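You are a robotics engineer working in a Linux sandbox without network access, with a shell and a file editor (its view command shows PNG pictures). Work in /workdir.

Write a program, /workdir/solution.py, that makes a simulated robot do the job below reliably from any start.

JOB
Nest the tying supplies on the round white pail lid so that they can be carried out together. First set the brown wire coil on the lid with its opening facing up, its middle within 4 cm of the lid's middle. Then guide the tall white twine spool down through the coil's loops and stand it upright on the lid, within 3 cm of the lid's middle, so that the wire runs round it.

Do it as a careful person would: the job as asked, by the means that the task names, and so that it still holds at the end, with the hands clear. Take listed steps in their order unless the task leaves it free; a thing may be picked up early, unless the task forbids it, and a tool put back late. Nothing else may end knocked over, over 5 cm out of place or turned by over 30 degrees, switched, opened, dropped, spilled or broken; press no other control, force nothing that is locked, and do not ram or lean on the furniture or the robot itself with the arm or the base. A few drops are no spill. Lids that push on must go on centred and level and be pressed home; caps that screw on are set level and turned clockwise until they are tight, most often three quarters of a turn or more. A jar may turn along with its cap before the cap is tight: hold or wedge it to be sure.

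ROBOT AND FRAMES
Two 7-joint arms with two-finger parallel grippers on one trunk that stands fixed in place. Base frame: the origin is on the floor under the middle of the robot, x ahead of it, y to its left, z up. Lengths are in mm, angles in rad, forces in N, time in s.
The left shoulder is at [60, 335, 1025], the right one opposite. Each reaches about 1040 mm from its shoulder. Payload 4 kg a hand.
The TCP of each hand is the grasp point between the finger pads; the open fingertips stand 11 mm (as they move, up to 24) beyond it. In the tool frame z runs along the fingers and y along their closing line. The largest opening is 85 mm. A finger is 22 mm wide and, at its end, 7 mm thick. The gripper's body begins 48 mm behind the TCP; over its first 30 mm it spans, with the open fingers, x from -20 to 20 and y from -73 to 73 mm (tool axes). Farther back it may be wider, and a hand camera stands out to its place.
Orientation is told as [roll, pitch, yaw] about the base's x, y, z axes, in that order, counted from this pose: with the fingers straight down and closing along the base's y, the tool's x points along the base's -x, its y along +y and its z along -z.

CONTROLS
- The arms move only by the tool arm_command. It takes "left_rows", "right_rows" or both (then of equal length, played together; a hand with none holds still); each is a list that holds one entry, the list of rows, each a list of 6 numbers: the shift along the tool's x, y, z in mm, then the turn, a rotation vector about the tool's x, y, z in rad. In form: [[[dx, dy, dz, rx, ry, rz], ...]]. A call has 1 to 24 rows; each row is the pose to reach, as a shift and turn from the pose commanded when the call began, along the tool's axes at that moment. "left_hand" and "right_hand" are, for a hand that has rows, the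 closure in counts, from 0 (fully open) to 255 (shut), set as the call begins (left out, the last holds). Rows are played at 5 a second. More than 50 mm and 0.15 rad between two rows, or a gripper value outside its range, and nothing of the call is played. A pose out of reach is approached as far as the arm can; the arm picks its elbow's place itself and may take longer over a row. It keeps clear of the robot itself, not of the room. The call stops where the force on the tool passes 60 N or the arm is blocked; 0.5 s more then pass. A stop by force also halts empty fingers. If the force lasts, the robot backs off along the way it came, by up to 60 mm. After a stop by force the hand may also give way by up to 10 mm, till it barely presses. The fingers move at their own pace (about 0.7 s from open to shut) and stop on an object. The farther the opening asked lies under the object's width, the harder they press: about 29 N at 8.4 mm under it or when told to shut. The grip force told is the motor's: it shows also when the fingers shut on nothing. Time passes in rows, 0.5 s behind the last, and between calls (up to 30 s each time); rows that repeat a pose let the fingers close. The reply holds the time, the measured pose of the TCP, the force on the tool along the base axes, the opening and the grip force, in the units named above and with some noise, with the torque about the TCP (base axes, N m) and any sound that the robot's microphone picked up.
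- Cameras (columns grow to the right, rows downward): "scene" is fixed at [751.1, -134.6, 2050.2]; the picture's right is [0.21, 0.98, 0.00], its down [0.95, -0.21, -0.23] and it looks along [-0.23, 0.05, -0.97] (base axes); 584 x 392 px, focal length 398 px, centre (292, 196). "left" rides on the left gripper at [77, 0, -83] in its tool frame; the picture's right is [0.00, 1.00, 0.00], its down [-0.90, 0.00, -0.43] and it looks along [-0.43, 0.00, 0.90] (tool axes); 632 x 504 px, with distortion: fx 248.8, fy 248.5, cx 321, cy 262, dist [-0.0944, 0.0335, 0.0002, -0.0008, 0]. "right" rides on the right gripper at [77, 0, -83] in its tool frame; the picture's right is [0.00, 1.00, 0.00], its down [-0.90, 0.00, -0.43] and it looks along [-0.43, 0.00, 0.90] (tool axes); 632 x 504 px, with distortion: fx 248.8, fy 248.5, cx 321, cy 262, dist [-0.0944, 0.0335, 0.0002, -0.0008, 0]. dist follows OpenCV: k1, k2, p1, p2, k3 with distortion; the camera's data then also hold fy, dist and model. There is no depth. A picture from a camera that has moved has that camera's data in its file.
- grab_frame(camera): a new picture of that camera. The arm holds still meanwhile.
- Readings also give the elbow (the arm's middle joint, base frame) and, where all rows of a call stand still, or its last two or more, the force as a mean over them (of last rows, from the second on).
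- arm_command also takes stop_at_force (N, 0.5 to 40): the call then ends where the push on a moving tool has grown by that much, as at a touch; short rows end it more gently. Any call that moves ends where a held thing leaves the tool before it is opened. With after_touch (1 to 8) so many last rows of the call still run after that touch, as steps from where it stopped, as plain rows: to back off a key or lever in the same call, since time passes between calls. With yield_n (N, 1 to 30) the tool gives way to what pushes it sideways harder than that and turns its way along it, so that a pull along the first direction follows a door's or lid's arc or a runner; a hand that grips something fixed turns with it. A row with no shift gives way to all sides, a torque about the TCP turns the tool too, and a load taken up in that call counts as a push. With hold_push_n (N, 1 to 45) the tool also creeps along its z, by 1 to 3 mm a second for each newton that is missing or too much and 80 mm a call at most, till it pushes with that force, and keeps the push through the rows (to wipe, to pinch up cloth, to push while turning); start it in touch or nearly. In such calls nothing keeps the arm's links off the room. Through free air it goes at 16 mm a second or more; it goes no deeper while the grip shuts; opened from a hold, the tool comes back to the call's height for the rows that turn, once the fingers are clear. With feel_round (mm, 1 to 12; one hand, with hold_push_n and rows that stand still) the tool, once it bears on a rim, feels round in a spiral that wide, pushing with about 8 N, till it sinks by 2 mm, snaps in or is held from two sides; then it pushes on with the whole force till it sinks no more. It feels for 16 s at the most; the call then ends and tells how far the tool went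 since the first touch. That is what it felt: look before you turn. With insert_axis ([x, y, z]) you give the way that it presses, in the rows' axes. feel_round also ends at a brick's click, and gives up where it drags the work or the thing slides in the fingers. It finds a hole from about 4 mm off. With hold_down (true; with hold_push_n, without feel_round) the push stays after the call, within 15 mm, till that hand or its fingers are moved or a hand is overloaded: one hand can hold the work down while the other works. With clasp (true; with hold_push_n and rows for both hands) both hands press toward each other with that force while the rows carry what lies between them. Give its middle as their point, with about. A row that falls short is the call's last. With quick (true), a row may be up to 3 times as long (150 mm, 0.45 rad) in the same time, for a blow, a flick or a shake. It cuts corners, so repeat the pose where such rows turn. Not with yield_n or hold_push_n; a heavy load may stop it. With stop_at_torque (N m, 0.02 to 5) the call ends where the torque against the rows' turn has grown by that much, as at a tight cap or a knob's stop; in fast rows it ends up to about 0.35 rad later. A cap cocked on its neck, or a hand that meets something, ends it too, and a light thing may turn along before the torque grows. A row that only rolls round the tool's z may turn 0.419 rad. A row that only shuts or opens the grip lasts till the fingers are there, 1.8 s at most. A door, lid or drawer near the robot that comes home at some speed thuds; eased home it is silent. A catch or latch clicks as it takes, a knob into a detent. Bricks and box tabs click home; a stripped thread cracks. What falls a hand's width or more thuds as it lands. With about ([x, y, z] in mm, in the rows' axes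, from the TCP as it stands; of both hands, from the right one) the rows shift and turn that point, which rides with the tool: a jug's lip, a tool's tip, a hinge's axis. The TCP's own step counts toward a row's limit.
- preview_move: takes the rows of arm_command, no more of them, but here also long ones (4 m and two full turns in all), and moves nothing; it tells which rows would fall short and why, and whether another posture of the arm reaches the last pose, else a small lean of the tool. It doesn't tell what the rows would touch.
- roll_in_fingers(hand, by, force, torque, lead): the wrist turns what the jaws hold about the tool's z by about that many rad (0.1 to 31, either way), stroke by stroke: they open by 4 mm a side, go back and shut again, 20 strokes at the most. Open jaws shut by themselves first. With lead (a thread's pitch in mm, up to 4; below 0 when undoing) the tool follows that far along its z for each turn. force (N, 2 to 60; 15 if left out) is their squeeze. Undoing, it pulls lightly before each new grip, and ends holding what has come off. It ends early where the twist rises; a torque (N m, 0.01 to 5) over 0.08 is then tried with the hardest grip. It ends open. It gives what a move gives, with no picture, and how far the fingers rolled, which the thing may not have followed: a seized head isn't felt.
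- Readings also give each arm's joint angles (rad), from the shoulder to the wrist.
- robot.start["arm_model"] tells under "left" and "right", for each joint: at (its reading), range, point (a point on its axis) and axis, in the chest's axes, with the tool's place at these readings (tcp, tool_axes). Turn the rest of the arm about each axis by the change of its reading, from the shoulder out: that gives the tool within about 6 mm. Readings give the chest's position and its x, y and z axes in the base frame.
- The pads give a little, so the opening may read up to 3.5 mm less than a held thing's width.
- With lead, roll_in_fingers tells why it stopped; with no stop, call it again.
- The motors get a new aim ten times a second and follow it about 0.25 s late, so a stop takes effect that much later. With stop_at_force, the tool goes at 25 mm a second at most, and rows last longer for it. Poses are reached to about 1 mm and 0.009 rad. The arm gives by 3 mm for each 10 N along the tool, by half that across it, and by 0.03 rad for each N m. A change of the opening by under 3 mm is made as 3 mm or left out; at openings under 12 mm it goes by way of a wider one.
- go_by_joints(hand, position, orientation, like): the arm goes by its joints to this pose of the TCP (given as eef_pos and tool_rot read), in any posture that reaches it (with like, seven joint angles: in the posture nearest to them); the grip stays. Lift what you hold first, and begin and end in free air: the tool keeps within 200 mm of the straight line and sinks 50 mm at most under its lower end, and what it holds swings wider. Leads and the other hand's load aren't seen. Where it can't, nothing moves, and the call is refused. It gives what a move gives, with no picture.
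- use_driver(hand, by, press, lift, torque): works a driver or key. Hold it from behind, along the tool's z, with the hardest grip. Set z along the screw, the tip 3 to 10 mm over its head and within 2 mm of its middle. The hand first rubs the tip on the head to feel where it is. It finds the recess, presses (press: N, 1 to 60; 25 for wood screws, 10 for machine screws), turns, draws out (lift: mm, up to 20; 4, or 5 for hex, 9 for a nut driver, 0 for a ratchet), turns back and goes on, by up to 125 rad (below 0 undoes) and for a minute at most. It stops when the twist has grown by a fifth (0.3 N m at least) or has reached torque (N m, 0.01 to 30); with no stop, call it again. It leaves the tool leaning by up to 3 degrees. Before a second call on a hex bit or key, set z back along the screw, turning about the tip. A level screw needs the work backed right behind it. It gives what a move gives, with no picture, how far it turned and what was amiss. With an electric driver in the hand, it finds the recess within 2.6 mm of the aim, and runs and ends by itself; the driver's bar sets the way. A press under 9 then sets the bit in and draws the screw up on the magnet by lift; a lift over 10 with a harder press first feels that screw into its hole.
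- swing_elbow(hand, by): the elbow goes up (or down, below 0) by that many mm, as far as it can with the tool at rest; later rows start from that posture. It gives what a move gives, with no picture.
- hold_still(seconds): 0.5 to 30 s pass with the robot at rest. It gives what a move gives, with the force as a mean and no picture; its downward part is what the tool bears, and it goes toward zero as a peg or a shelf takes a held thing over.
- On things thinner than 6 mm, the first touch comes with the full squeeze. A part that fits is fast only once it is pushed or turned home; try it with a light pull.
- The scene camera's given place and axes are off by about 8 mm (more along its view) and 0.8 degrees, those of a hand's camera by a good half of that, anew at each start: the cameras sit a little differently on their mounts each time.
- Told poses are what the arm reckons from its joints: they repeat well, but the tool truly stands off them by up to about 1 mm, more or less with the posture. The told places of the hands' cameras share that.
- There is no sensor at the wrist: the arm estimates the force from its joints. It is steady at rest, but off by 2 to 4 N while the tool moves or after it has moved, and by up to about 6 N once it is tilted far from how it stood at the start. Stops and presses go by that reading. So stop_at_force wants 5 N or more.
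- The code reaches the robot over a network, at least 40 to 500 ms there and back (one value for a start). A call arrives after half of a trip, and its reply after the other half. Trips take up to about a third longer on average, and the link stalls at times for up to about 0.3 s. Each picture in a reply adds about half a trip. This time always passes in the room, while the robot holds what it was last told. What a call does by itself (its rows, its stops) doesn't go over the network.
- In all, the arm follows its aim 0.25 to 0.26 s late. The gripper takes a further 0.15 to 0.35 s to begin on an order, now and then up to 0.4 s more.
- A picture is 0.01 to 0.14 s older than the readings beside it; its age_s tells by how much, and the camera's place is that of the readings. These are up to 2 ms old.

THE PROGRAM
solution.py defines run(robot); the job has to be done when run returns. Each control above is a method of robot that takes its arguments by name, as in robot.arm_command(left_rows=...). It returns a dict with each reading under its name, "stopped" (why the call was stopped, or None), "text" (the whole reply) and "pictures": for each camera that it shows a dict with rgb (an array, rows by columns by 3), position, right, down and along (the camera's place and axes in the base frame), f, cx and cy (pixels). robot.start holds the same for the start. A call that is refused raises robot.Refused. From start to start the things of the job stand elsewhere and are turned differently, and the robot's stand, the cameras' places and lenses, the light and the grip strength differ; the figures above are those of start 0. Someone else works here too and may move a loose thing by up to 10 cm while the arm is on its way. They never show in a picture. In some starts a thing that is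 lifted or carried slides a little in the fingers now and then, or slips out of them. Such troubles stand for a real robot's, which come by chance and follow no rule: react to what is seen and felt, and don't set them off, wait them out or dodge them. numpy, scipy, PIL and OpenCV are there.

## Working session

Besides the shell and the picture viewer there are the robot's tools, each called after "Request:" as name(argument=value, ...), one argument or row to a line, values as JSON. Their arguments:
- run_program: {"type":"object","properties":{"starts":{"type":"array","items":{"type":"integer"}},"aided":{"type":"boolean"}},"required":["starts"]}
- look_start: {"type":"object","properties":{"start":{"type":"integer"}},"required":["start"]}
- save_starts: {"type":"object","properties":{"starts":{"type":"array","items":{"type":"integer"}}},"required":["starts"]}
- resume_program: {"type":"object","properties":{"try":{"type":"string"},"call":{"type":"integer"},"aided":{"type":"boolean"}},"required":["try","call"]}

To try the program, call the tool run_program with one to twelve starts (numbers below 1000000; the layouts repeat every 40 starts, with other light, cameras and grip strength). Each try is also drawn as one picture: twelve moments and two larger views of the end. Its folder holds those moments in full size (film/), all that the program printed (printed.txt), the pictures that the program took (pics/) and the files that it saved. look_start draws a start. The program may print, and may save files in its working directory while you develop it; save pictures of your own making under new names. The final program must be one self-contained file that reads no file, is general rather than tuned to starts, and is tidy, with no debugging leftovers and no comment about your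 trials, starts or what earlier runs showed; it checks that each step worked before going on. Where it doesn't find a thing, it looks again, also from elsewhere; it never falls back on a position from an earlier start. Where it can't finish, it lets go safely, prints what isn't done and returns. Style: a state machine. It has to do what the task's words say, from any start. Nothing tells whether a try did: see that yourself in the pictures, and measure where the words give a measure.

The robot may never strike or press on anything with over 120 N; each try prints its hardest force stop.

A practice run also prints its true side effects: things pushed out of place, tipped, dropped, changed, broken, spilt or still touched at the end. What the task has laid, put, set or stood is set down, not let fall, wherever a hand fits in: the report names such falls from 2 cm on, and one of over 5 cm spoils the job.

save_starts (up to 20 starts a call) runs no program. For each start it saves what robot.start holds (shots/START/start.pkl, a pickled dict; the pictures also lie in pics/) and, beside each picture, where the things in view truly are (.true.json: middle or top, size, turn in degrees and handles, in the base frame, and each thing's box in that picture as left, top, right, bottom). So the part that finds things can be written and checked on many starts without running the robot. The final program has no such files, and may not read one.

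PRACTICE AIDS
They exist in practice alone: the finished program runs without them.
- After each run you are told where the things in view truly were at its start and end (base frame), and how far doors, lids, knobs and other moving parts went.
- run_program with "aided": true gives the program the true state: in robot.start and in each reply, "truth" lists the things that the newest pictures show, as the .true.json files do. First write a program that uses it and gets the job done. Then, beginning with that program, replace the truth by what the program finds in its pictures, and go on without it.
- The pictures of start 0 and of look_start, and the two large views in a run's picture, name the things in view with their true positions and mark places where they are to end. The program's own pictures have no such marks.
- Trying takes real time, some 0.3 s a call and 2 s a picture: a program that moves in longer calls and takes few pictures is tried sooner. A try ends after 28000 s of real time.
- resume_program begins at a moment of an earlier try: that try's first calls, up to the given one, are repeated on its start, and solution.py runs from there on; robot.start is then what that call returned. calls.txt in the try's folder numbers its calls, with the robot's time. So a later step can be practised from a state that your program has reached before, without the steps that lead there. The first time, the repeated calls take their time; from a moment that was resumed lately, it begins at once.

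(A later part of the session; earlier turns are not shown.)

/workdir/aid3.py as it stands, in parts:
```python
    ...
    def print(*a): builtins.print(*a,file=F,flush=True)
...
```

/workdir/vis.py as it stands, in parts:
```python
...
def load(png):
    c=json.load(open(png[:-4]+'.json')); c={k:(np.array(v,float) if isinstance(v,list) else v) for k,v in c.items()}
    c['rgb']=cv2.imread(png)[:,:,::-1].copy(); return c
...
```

```bash
cd /workdir && cat ev1.py ev2.py t.py study.py mont.py crop.py; ls runs runs/007_start4 runs/007_start4/film; cat runs/007_start4/calls.txt | head -70; cat runs/007_start4/log.txt | cut -c1-260 | head -70; nproc
```

```text
exec(open('dev.py').read())
import time
class FR: pass
AREA=(250,900,-750,750)
G={'wire coil':(guess_coil,match_coil),'pail lid':(guess_lid,match_lid),'twine spool':(guess_spool,match_spool)}
for s in range(30):
    st=pickle.load(open(f'shots/{s}/start.pkl','rb')); rb=FR(); rb.start=st
    T={t['name']:t for t in json.load(open(f'shots/{s}/pics/000_scene.true.json'))['things']}
    v=View(st['pictures']['scene'])
    for side in('left','right'): hide_arm(v,Arm(rb,side))
    out=[]; t0=time.time()
    for n,(g,m) in G.items():
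        fs=sorted([fit(v,m,p,np.array([50,50,10,.005,.005,.3])) for p in g(v,AREA)],key=lambda f:-f.agreement*f.support); f=fs[0]; tp=tpose(T[n])
        o=[x for x in fs if np.linalg.norm(x.pose[:2]-f.pose[:2])>40]
        out.append(f"{n[:4]} d{np.linalg.norm(f.pose[:2]-tp[:2]):4.0f} "+(f"y{np.degrees(wrap(f.pose[5]-tp[5])):4.0f} " if n=='wire coil' else '')+f"a{f.agreement:.2f} s{f.support:3d}"+(f" ({o[0].agreement:.2f} {o[0].support:3d})" if o else ' '*11))
    print(s,' | '.join(out),round(time.time()-t0,1))
exec(open('dev.py').read())
import time
AREA=(250,900,-750,750)
G={'wire coil':(guess_coil,match_coil),'pail lid':(guess_lid,match_lid),'twine spool':(guess_spool,match_spool)}
mounts=pickle.load(open('mounts.pkl','rb'))
for f in sorted(glob.glob('runs/007_*/tr.pkl')):
    run=f.split('/')[1]; TR=pickle.load(open(f,'rb')); acc={'left':[],'right':[]}; M={}; out=[]; cnt={}
    for r in TR:
        cam=r['cam']
        if cam=='scene': continue
        p,R,o=r['arms'][cam]; v=View(r['pic'])
        if o>84:
            acc[cam].append(v.rgb[...,:2].mean(2)); M[cam]=find_mount(v,np.mean(acc[cam],0))
        v=View(r['pic'],M[cam]); hide_gripper(v,M[cam],o)
        T={t['name']:t for t in r['truth']}; k=cnt[cam,r['tag']]=cnt.get((cam,r['tag']),-1)+1
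        jobs={('left','',0):['twine spool'],('right','',0):['pail lid'],('right','',1):['wire coil'],('right','pregrasp',0):['wire coil'],('right','over lid',0):['pail lid','wire coil'],('right','released',0):['pail lid','wire coil'],('left','',1):['pail lid','wire coil'],('left','pregrasp',0):['twine spool'],('left','end',0):['twine spool']}.get((cam,r['tag'],k),[])
        for n in jobs:
            g,m=G[n]; tp=tpose(T[n])
            if r['tag']=='': ft=best_fit(v,m,g(v,AREA) if tp[2]<870 else g(v,AREA,884))
            else: ft=fit(v,m,tp+[4,-4,0,0,0,.03],LOOSE if r['tag']=='over lid' and n=='wire coil' else STANDING)
            e=ft.pose[:3]-tp[:3]; e=R.T@e
            out.append(f"{n[0]}{r['tag'][:1]} {np.hypot(e[0],e[2]):.0f},{e[1]:.1f} {ft.agreement:.1f}/{ft.support}")
    print(run[9:],' |'.join(out))
exec(open('dev.py').read())
import time
class FR: pass
AREA=(250,900,-750,750)
o=[]
for s in range(30):
    st=pickle.load(open(f'shots/{s}/start.pkl','rb')); rb=FR(); rb.start=st
    T={t['name']:t for t in json.load(open(f'shots/{s}/pics/000_scene.true.json'))['things']}
    v=View(st['pictures']['scene'])
    for side in('left','right'): hide_arm(v,Arm(rb,side))
    o.append((s,[round(apart(g,tpose(T['wire coil']))) for g in guess_coil(v,AREA)[:1]],[round(apart(g,tpose(T['twine spool']))) for g in guess_spool(v,AREA)[:1]]))
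print([x for x in o if x[1][0]>40 or x[2][0]>40])
mounts=pickle.load(open('mounts.pkl','rb'))
def sh(ft,tp): return f"{ft.pose[:3]-tp[:3]} l{np.degrees(lean_of(ft.pose)):.1f} {ft.agreement:.1f}/{ft.support}".replace('  ',' ')
for f in sorted(glob.glob('runs/007_*/tr.pkl')):
    run=f.split('/')[1]; TR=pickle.load(open(f,'rb'))
    r=[r for r in TR if r['tag']=='set'][-1]; m=mounts[run,'right']; v=View(r['pic'],m); hide_gripper(v,m,85); T={t['name']:t for t in r['truth']}
    tp=tpose(T['twine spool']); a=fit(v,match_spool,tp+[4,4,0,0,0,0]); b=fit(v,match_spool,tp+[4,4,3,0,0,0],LOOSE)
    r=[r for r in TR if r['tag']=='over lid'][-1]; v=View(r['pic'],m); hide_gripper(v,m,5); T={t['name']:t for t in r['truth']}; tc=tpose(T['wire coil']); c=fit(v,match_coil,tc+[3,3,0,0,0,.02],LOOSE)
    print(run[9:],sh(a,tp),'|',sh(b,tp),'|',sh(c,tc))
exec(open('src/a_kin.py').read()+open('src/b_things.py').read())
import pickle,json,time
np.set_printoptions(suppress=True,precision=2,linewidth=150)
def truth(s): return {t['name']:t for t in json.load(open(f'shots/{s}/pics/000_scene.true.json'))['things']}
st=pickle.load(open('shots/0/start.pkl','rb')); K=Kinematics(st,'right')
side,lean,flip=grid(np.arange(8,13),np.radians(np.arange(-45,46,15)),[1,-1])
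gp,gR=coil_grip(side,lean,flip)
for s in range(30):
    T=truth(s); c=np.r_[T['wire coil']['centre'][:2],860]; yaw=np.radians(T['wire coil']['yaw']); l=np.r_[T['pail lid']['centre'][:2],884]
    t0=time.time()
    i,dy=grid(np.arange(len(side)),np.radians(np.arange(-180,181,15)))
    def pose(pos,y,back=0):
        Rz=turn('z',y+0*dy); R=Rz@gR[i]; return pos+apply(Rz,gp[i])-back*R[:,:,2],R
    poses=[pose(c,yaw,70),pose(c,yaw)]+[pose(c+(l-c)*t*[1,1,0]+[0,0,50],yaw+dy*t) for t in np.linspace(0,1,8)]+[pose(l,yaw+dy),pose(l,yaw+dy,70)]
    room,q=K.ease(poses)
    out=[]
    for sd in (10,9,11,8,12):
        m=side[i]==sd; out.append(room[m].max())
    m=(side[i]==10)&(room>0.15)
    print(s,np.array(out),'yaws',sorted(set(np.round(np.degrees(wrap(yaw+dy[m]))/30).astype(int).tolist())),round(time.time()-t0,1))
import sys
from PIL import Image
out=sys.argv[1]; cols=int(sys.argv[2]); sc=float(sys.argv[3]); fs=sys.argv[4:]
ims=[Image.open(f).convert('RGB') for f in fs]
w=int(max(i.width for i in ims)*sc);h=int(max(i.height for i in ims)*sc)
M=Image.new('RGB',(w*cols,h*((len(ims)+cols-1)//cols)))
for k,i in enumerate(ims):
    M.paste(i.resize((int(i.width*sc),int(i.height*sc)),Image.LANCZOS),((k%cols)*w,(k//cols)*h))
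M.save(out)
import sys,cv2,numpy as np
out=sys.argv[1]; sc=float(sys.argv[2]); a=sys.argv[3:]
ims=[]
for i in range(0,len(a),2):
    x0,y0,x1,y1=map(int,a[i+1].split(','))
    im=cv2.imread(a[i])[y0:y1,x0:x1]
    ims.append(cv2.resize(im,None,fx=sc,fy=sc,interpolation=cv2.INTER_CUBIC))
h=max(i.shape[0] for i in ims)
cv2.imwrite(out,np.hstack([np.pad(i,((0,h-i.shape[0]),(0,4),(0,0))) for i in ims]))
runs:
003_start4
004_start3
005_start4
006_start4
007_start0
007_start1
007_start12
007_start13
007_start2
007_start3
007_start5
007_start6
007_start7
007_start8
2ls: cannot access 'runs/007_start4': No such file or directory
ls: cannot access 'runs/007_start4/film': No such file or directory
cat: runs/007_start4/calls.txt: No such file or directory
cat: runs/007_start4/log.txt: No such file or directory
```

```bash
cd /workdir && ls runs/007_start13 runs/007_start13/film; cat runs/007_start13/calls.txt | cut -c1-160| head -70; cat runs/007_start13/log.txt | cut -c1-300 | head -90
```

```text
runs/007_start13:
calls.txt
film
film.png
log.txt
pics
printed.txt
solution.py
tr.pkl

runs/007_start13/film:
00_0s.png
01_16s.png
02_29s.png
03_34s.png
04_45s.png
05_52s.png
06_60s.png
07_68s.png
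08_79s.png
09_86s.png
10_92s.png
11_101s.png
1 8.9 s go_by_joints
2 9.0 s grab_frame
3 16.0 s go_by_joints
4 16.1 s grab_frame
5 18.9 s go_by_joints
6 19.0 s grab_frame
7 28.8 s go_by_joints
8 28.9 s grab_frame
9 30.7 s arm_command
10 32.7 s arm_command
11 32.8 s grab_frame
12 34.2 s arm_command
13 34.3 s grab_frame
14 34.5 s grab_frame
15 39.9 s arm_command
16 43.9 s arm_command
17 44.0 s grab_frame
18 45.2 s hold_still
19 46.2 s arm_command
20 48.0 s arm_command
21 48.1 s grab_frame
22 49.9 s arm_command
23 51.7 s arm_command
24 53.5 s arm_command
25 53.6 s grab_frame
26 54.9 s arm_command
27 60.0 s go_by_joints
28 60.1 s grab_frame
29 60.3 s grab_frame
30 63.2 s go_by_joints
31 63.3 s grab_frame
32 68.5 s go_by_joints
33 68.5 s grab_frame
34 69.6 s arm_command
35 71.8 s arm_command
36 71.9 s grab_frame
37 74.0 s arm_command
38 74.1 s grab_frame
39 75.6 s arm_command
40 75.7 s grab_frame
41 77.9 s arm_command
42 79.1 s arm_command
43 79.2 s grab_frame
44 79.3 s grab_frame
45 80.9 s go_by_joints
46 80.9 s grab_frame
47 82.0 s arm_command
48 84.2 s arm_command
49 84.3 s grab_frame
50 86.2 s arm_command
51 86.2 s grab_frame
52 89.1 s arm_command
53 89.2 s grab_frame
54 92.4 s arm_command
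55 92.5 s grab_frame
56 92.6 s grab_frame
57 95.1 s arm_command
58 95.2 s grab_frame
59 97.1 s arm_command
60 97.1 s grab_frame
61 98.6 s arm_command
62 101.0 s arm_command
63 101.1 s grab_frame
view True t 8.9 [ 327.4  428.9 1105.6] q [-0.44 -0.39  0.    2.05 -0.09  1.05  0.21] w 85.2 0.1 F [-1.9  1.4 -0.6] None []
    left [('wire ', [419.0, -110.0, 933.0], -86.0, 0, [859.0, 1006.0]), ('pail ', [434.0, 196.0, 872.0], -95.0, 0, [860.0, 884.0]), ('twine', [456.0, 463.0, 947.0], 76.0, 0, [860.0, 1035.0])]
view True t 16.0 [ 355.    58.5 1093.5] q [ 0.86  0.12 -0.01  1.67 -0.09  0.93  0.21] w 85.2 0.0 F [-2.  -0.5  0.1] None []
    right [('wire ', [419.0, -110.0, 933.0], -86.0, 0, [859.0, 1006.0]), ('pail ', [434.0, 196.0, 872.0], -95.0, 0, [860.0, 884.0]), ('twine', [456.0, 463.0, 947.0], 76.0, 0, [860.0, 1035.0])]
view True t 18.9 [ 306.7 -222.5 1129.7] q [ 0.03 -0.39 -0.03  1.97 -0.31  1.24  0.78] w 85.2 0.1 F [-1.8  0.  -0.4] None []
    right [('wire ', [419.0, -110.0, 933.0], -86.0, 0, [859.0, 1006.0]), ('pail ', [434.0, 196.0, 872.0], -95.0, 0, [860.0, 884.0]), ('twine', [456.0, 463.0, 947.0], 76.0, 0, [860.0, 1035.0])]
plan 10 0.2617993877991494 1 2.6179938779914944 0.4441986573729675 [ 0.79  0.41  0.03  1.42  0.09  1.6  -2.25]
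predicted end [[ 0.6   0.65 -0.59  1.08  0.5   1.25 -0.01]]
pre True t 28.8 [ 355.8  -84.6 1035.7] q [ 0.8   0.41  0.04  1.42  0.09  1.6  -2.25] w 85.2 0.1 F [-0.2 -1.3 -1.4] None []
   pregrasp right [('wire ', [419.0, -110.0, 933.0], -86.0, 0, [859.0, 1006.0]), ('pail ', [434.0, 196.0, 872.0], -95.0, 0, [860.0, 884.0]), ('twine', [456.0, 463.0, 947.0], 76.0, 0, [860.0, 1035.0])]
down True t 30.7 [ 342.  -114.1  930.7] q [ 0.78  0.44  0.05  1.73  0.09  1.25 -2.25] w 52.5 0.1 F [ 0.4 -2.4 -0.6] None []
grip None t 32.7 [ 341.8 -113.9  931. ] q [ 0.78  0.44  0.05  1.73  0.09  1.25 -2.25] w 4.8 30.4 F [ 0.3 -2.4 -0.7] None []
   gripped right [('wire ', [419.0, -110.0, 933.0], -86.0, 0, [859.0, 1006.0]), ('pail ', [434.0, 196.0, 872.0], -95.0, 0, [860.0, 884.0]), ('twine', [456.0, 463.0, 947.0], 76.0, 0, [860.0, 1035.0])]
lift True t 34.2 [ 340.8 -114.4  975.2] q [ 0.78  0.39  0.05  1.65  0.09  1.39 -2.24] w 4.8 31.0 F [ 1.3 -1.1 -5.3] None []
   lifted right [('wire ', [418.0, -111.0, 975.0], -86.0, 1, [899.0, 1051.0]), ('pail ', [434.0, 196.0, 872.0], -95.0, 0, [860.0, 884.0]), ('twine', [456.0, 463.0, 947.0], 76.0, 0, [860.0, 1035.0])]
    scene [('wire ', [419.0, -111.0, 975.0], -86.0, 1, [899.0, 1051.0]), ('pail ', [434.0, 196.0, 872.0], -95.0, 0, [860.0, 884.0]), ('twine', [456.0, 463.0, 947.0], 76.0, 0, [860.0, 1035.0])]
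carry True t 43.9 [502.2 162.3 975.3] q [ 0.62  0.75 -0.54  1.11  0.53  1.1  -0.03] w 4.8 30.3 F [-0.2 -1.3 -3.2] None []
   over lid right [('wire ', [435.0, 197.0, 971.0], 64.0, 1, [896.0, 1046.0]), ('pail ', [434.0, 196.0, 872.0], -95.0, 0, [860.0, 884.0]), ('twine', [456.0, 463.0, 947.0], 76.0, 0, [860.0, 1035.0])]
still None t 45.2 [502.3 161.9 975.7] q [ 0.62  0.75 -0.54  1.11  0.53  1.1  -0.03] w 4.8 30.9 F [-0.2 -1.3 -3.1] None []
off [-1. -1.  0.]
set False t 48.0 [501.3 161.3 960.3] q [ 0.61  0.77 -0.56  1.15  0.56  1.07 -0.05] w 4.8 30.7 F [-1.1 -1.  -1.6] stopped in row 5 (right hand): the force on the tool changed by as much as was asked; the commanded pose now lies on the row's line, as far along as the tool got ["stopped in row 5 (right
   set right [('wire ', [433.0, 196.0, 957.0], 64.0, 0, [883.0, 1031.0]), ('pail ', [434.0, 196.0, 872.0], -95.0, 0, [860.0, 884.0]), ('twine', [456.0, 463.0, 947.0], 76.0, 0, [860.0, 1035.0])]
open None t 49.9 [500.8 160.8 959.7] q [ 0.61  0.77 -0.55  1.15  0.56  1.07 -0.05] w 51.9 0.1 F [-0.9 -0.2  0.5] None []
up True t 51.7 [ 473.3  142.6 1065.5] q [ 0.61  0.63 -0.59  1.05  0.48  1.29  0.  ] w 51.9 0.0 F [-1.2  0.  -1.6] None []
   released right [('wire ', [433.0, 195.0, 957.0], 64.0, 0, [883.0, 1030.0]), ('pail ', [434.0, 196.0, 872.0], -95.0, 0, [860.0, 884.0]), ('twine', [456.0, 463.0, 947.0], 76.0, 0, [860.0, 1035.0])]
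park True t 60.0 [ 379.8 -330.4 1149.9] q [-0.66 -0.14 -0.07  1.83 -0.61  1.44  1.57] w 85.2 0.0 F [-2.  -0.6 -0.9] None []
    right [('wire ', [433.0, 195.0, 957.0], 64.0, 0, [883.0, 1030.0]), ('pail ', [434.0, 196.0, 872.0], -95.0, 0, [860.0, 884.0]), ('twine', [456.0, 463.0, 947.0], 76.0, 0, [860.0, 1035.0])]
    scene [('wire ', [433.0, 195.0, 957.0], 64.0, 0, [883.0, 1030.0]), ('pail ', [434.0, 196.0, 872.0], -95.0, 0, [860.0, 884.0]), ('twine', [456.0, 463.0, 947.0], 76.0, 0, [860.0, 1035.0])]
view True t 63.2 [ 333.8  222.6 1096.6] q [ 0.38 -0.23 -0.02  1.93  0.04  1.19 -0.15] w 85.2 0.0 F [-1.6  2.6  0.2] None []
    left [('wire ', [433.0, 195.0, 957.0], 64.0, 0, [883.0, 1030.0]), ('pail ', [434.0, 196.0, 872.0], -95.0, 0, [860.0, 884.0]), ('twine', [456.0, 463.0, 947.0], 76.0, 0, [860.0, 1035.0])]
plan 0.6108652381980153 1.0471975511965976 0.7853981633974483 0.44543313454920064 [ 0.37 -0.02  0.12  1.95  0.66  1.12 -1.56]
predicted end [[ 0.65  0.22 -0.18  1.88  0.71  1.18 -1.94]]
pre True t 68.5 [ 427.9  412.7 1081.7] q [ 0.25 -0.01  0.01  1.94  0.66  1.13 -1.56] w 85.2 0.1 F [-1.   0.3  0.3] None []
   pregrasp left [('wire ', [433.0, 195.0, 957.0], 64.0, 0, [883.0, 1030.0]), ('pail ', [434.0, 196.0, 872.0], -95.0, 0, [860.0, 884.0]), ('twine', [456.0, 463.0, 947.0], 76.0, 0, [860.0, 1035.0])]
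down True t 71.8 [455.8 463.5 999.7] q [ 0.25  0.13  0.21  2.08  0.76  0.79 -1.61] w 85.2 0.1 F [-1.9 -0.1  0.3] None []
   around left [('wire ', [433.0, 195.0, 957.0], 64.0, 0, [883.0, 1030.0]), ('pail ', [434.0, 196.0, 872.0], -95.0, 0, [860.0, 884.0]), ('twine', [456.0, 463.0, 947.0], 76.0, 0, [860.0, 1035.0])]
grip None t 74.0 [ 456.   463.  1000.7] q [ 0.25  0.13  0.21  2.08  0.76  0.78 -1.6 ] w 80.1 32.5 F [-1.3 -0.4  0.2] None []
   gripped left [('wire ', [433.0, 195.0, 957.0], 64.0, 0, [883.0, 1030.0]), ('pail ', [434.0, 196.0, 872.0], -95.0, 0, [860.0, 884.0]), ('twine', [456.0, 463.0, 948.0], 76.0, 0, [860.0, 1035.0])]
lift False t 75.6 [ 455.9  463.2 1071.2] q [ 0.24  0.04  0.19  1.93  0.65  0.98 -1.42] w 66.0 1.8 F [-1.3 -0.7 -1.5] stopped in row 5 (left hand): the held thing left the tool; the commanded pose is now the measured one ['stopped in row 5 (left hand): the held thing left the tool; the commanded pose
   lifted left [('wire ', [433.0, 195.0, 957.0], 64.0, 0, [883.0, 1030.0]), ('pail ', [434.0, 196.0, 872.0], -95.0, 0, [860.0, 884.0]), ('twine', [455.0, 463.0, 948.0], 76.0, 0, [860.0, 1035.0])]
SPOOL SLIP
   after slip left [('wire ', [433.0, 195.0, 957.0], 64.0, 0, [883.0, 1030.0]), ('pail ', [434.0, 196.0, 872.0], -95.0, 0, [860.0, 884.0]), ('twine', [455.0, 463.0, 948.0], 76.0, 0, [860.0, 1035.0])]
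    scene [('wire ', [433.0, 195.0, 957.0], 64.0, 0, [883.0, 1030.0]), ('pail ', [434.0, 196.0, 872.0], -95.0, 0, [860.0, 884.0]), ('twine', [455.0, 463.0, 948.0], 76.0, 0, [860.0, 1035.0])]
plan 0.6108652381980153 1.0471975511965976 0.7853981633974483 0.4427796206040071 [ 0.37 -0.02  0.12  1.95  0.66  1.12 -1.56]
predicted end [[ 0.65  0.22 -0.18  1.88  0.71  1.18 -1.94]]
pre True t 80.9 [ 425.8  413.1 1081.9] q [ 0.33 -0.02  0.08  1.95  0.66  1.12 -1.56] w 84.9 0.0 F [-1.8  0.1  0.3] None []
   pregrasp left [('wire ', [433.0, 195.0, 957.0], 64.0, 0, [883.0, 1030.0]), ('pail ', [434.0, 196.0, 872.0], -95.0, 0, [860.0, 884.0]), ('twine', [455.0, 463.0, 948.0], 76.0, 0, [860.0, 1035.0])]
down True t 84.2 [454.2 464.  998.6] q [ 0.22  0.13  0.18  2.09  0.76  0.79 -1.61] w 84.9 0.1 F [-0.9 -0.7 -0.1] None []
   around left [('wire ', [433.0, 195.0, 957.0], 64.0, 0, [883.0, 1030.0]), ('pail ', [434.0, 196.0, 872.0], -95.0, 0, [860.0, 884.0]), ('twine', [455.0, 463.0, 948.0], 76.0, 0, [860.0, 1035.0])]
grip None t 86.2 [454.5 463.1 999.4] q [ 0.22  0.13  0.18  2.08  0.76  0.79 -1.61] w 80.1 32.3 F [-1.1 -1.1 -0.4] None []
   gripped left [('wire ', [433.0, 195.0, 957.0], 64.0, 0, [883.0, 1030.0]), ('pail ', [434.0, 196.0, 872.0], -95.0, 0, [860.0, 884.0]), ('twine', [454.0, 463.0, 948.0], 76.0, 0, [860.0, 1035.0])]
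lift True t 89.1 [ 455.   463.6 1186.2] q [ 0.22 -0.02  0.15  1.61  0.56  1.31 -1.2 ] w 80.1 32.5 F [-2.1 -0.2 -1.4] None []
   lifted left [('wire ', [433.0, 195.0, 957.0], 64.0, 0, [883.0, 1030.0]), ('pail ', [434.0, 196.0, 872.0], -95.0, 0, [860.0, 884.0]), ('twine', [455.0, 464.0, 1134.0], 76.0, 0, [1046.0, 1222.0])]
carry True t 92.4 [ 433.3  194.9 1184.8] q [ 0.6   0.12 -0.24  1.48  0.64  1.58 -1.62] w 80.1 32.7 F [-1.8  1.1 -1.3] None []
   over left [('wire ', [433.0, 195.0, 957.0], 64.0, 0, [883.0, 1030.0]), ('pail ', [434.0, 196.0, 872.0], -95.0, 0, [860.0, 884.0]), ('twine', [433.0, 195.0, 1133.0], 60.0, 0, [1045.0, 1221.0])]
    right [('wire ', [433.0, 195.0, 957.0], 64.0, 0, [883.0, 1030.0]), ('pail ', [434.0, 196.0, 872.0], -95.0, 0, [860.0, 884.0]), ('twine', [433.0, 195.0, 1133.0], 60.0, 0, [1045.0, 1221.0])]
lower True t 95.1 [ 434.6  196.9 1036.2] q [ 0.61  0.21 -0.23  1.86  0.71  1.22 -1.93] w 80.1 32.2 F [-1.8  0.4  0.2] None []
    right [('wire ', [433.0, 195.0, 957.0], 64.0, 0, [883.0, 1030.0]), ('pail ', [434.0, 196.0, 872.0], -95.0, 0, [860.0, 884.0]), ('twine', [435.0, 197.0, 984.0], 61.0, 0, [897.0, 1072.0])]
set False t 97.1 [ 434.4  196.4 1023.5] q [ 0.61  0.23 -0.23  1.88  0.72  1.19 -1.96] w 80.1 32.5 F [-2.4 -0.3  1.4] stopped in row 6 (left hand): the force on the tool changed by as much as was asked; the commanded pose now lies on the row's line, as far along as the tool got ["stopped in row 6 (le
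   set right [('wire ', [433.0, 195.0, 956.0], 64.0, 0, [883.0, 1030.0]), ('pail ', [434.0, 196.0, 872.0], -95.0, 0, [860.0, 884.0]), ('twine', [434.0, 197.0, 972.0], 61.0, 0, [884.0, 1059.0])]
open None t 98.6 [ 434.4  196.4 1023.5] q [ 0.61  0.23 -0.23  1.88  0.72  1.19 -1.96] w 85.2 0.1 F [-2.3 -0.5  0.5] None []
up True t 101.0 [ 389.   151.5 1113.8] q [ 0.73  0.16 -0.3   1.66  0.64  1.52 -1.91] w 85.2 0.1 F [-0.9  0.1 -0.5] None []
   end left [('wire ', [433.0, 195.0, 956.0], 64.0, 0, [883.0, 1030.0]), ('pail ', [434.0, 196.0, 872.0], -95.0, 0, [860.0, 884.0]), ('twine', [435.0, 196.0, 971.0], 61.0, 0, [884.0, 1059.0])]
```

View /workdir/start0/pics/000_scene.png

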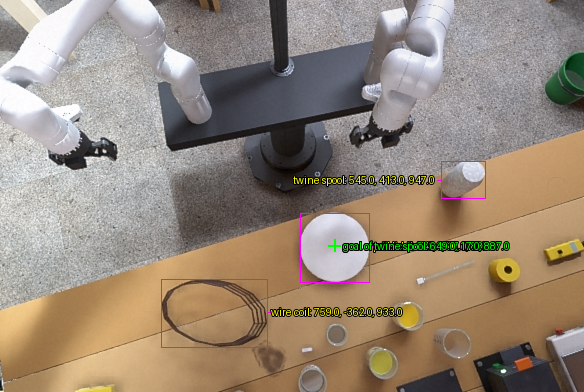

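View /workdir/runs/007_start13/film.png

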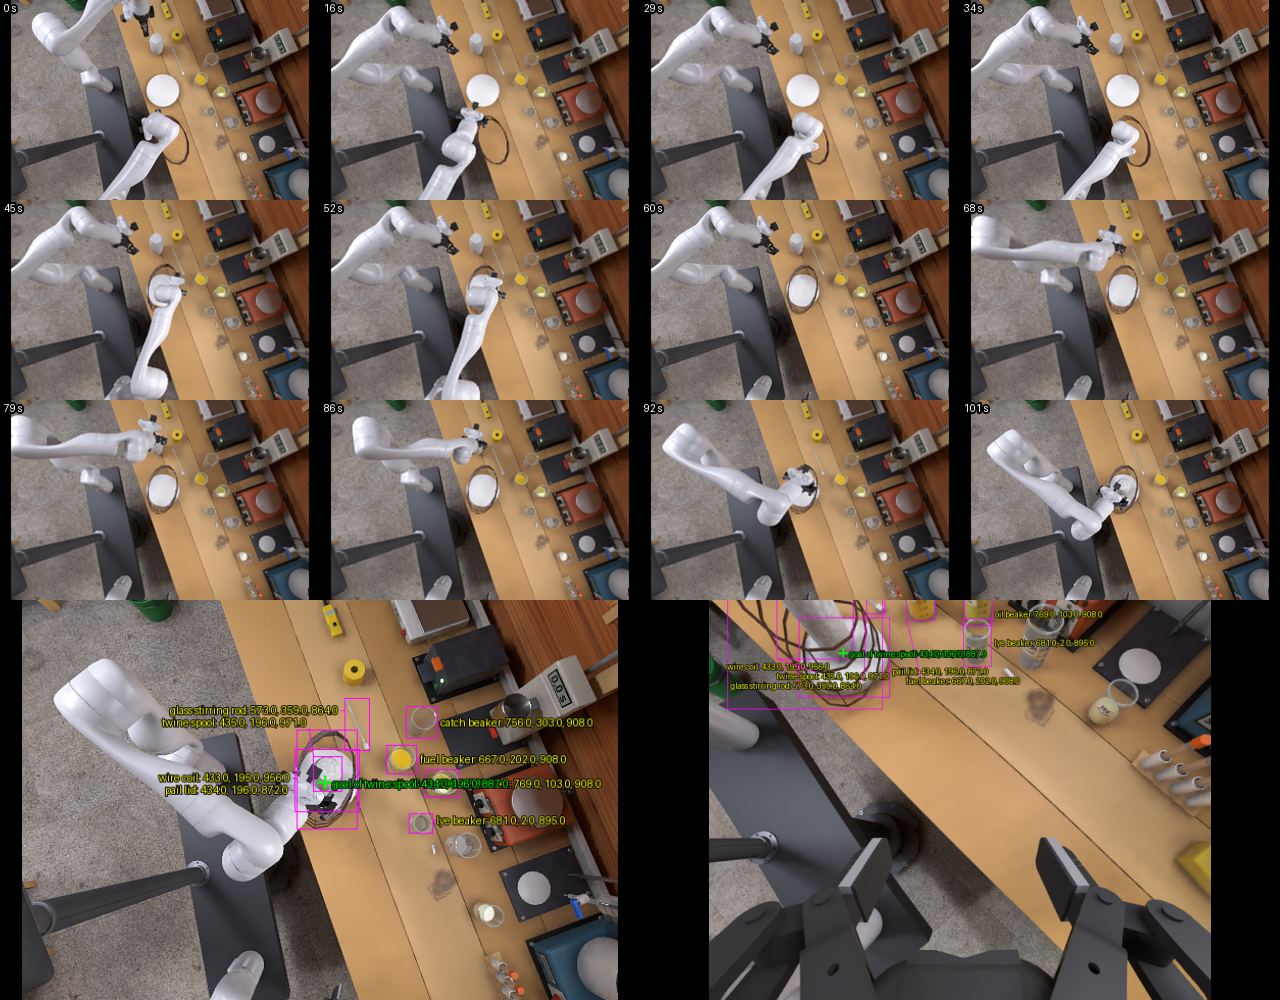

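```bash
cd /workdir && python3 - <<'E'
import json,numpy as np
for s in range(30):
    T=json.load(open(f'shots/{s}/pics/000_scene.true.json'))['things']
    D={t['name']:t for t in T}
    c,l,p=[np.array(D[n]['centre'][:2]) for n in('wire coil','pail lid','twine spool')]
    def near(q): 
        o=sorted([(round(np.linalg.norm(np.array(t['centre'][:2])-q)),t['name'][:14],int(t['foot_top_z'][1]-860)) for t in T if t['name'] not in('wire coil','pail lid','twine spool')])
        return o[:1]
    print(s,c,D['wire coil']['yaw'],l,p,near(c),near(l),near(p))
print([ (t['name'],t['size'],t['foot_top_z']) for t in T])
E
```

```text
0 [ 759. -362.] 66.0 [649.  17.] [545. 413.] [] [] []
1 [ 631. -417.] -32.0 [600. 112.] [658. 391.] [] [] []
2 [ 694. -447.] -114.0 [560.   5.] [462. 472.] [] [] []
3 [ 738. -463.] -55.0 [711.  45.] [636. 476.] [] [] []
4 [ 483. -446.] -143.0 [524.  -3.] [568. 405.] [(564, 'fuel beaker', 95)] [(217, 'fuel beaker', 95)] [(200, 'glass stirring', 8)]
5 [ 466. -408.] 125.0 [410. -24.] [432. 308.] [(266, 'magnetic stir ', 8)] [(253, 'lye beaker', 70)] [(160, 'glass stirring', 8)]
6 [ 418. -441.] -144.0 [426.  35.] [423. 510.] [(346, 'magnetic stir ', 8)] [(253, 'fuel beaker', 95)] [(260, 'tag roll', 50)]Traceback (most recent call last):
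  File "<stdin>", line 9, in <module>
  File "<stdin>", line 7, in near
KeyError: 'foot_top_z'
```

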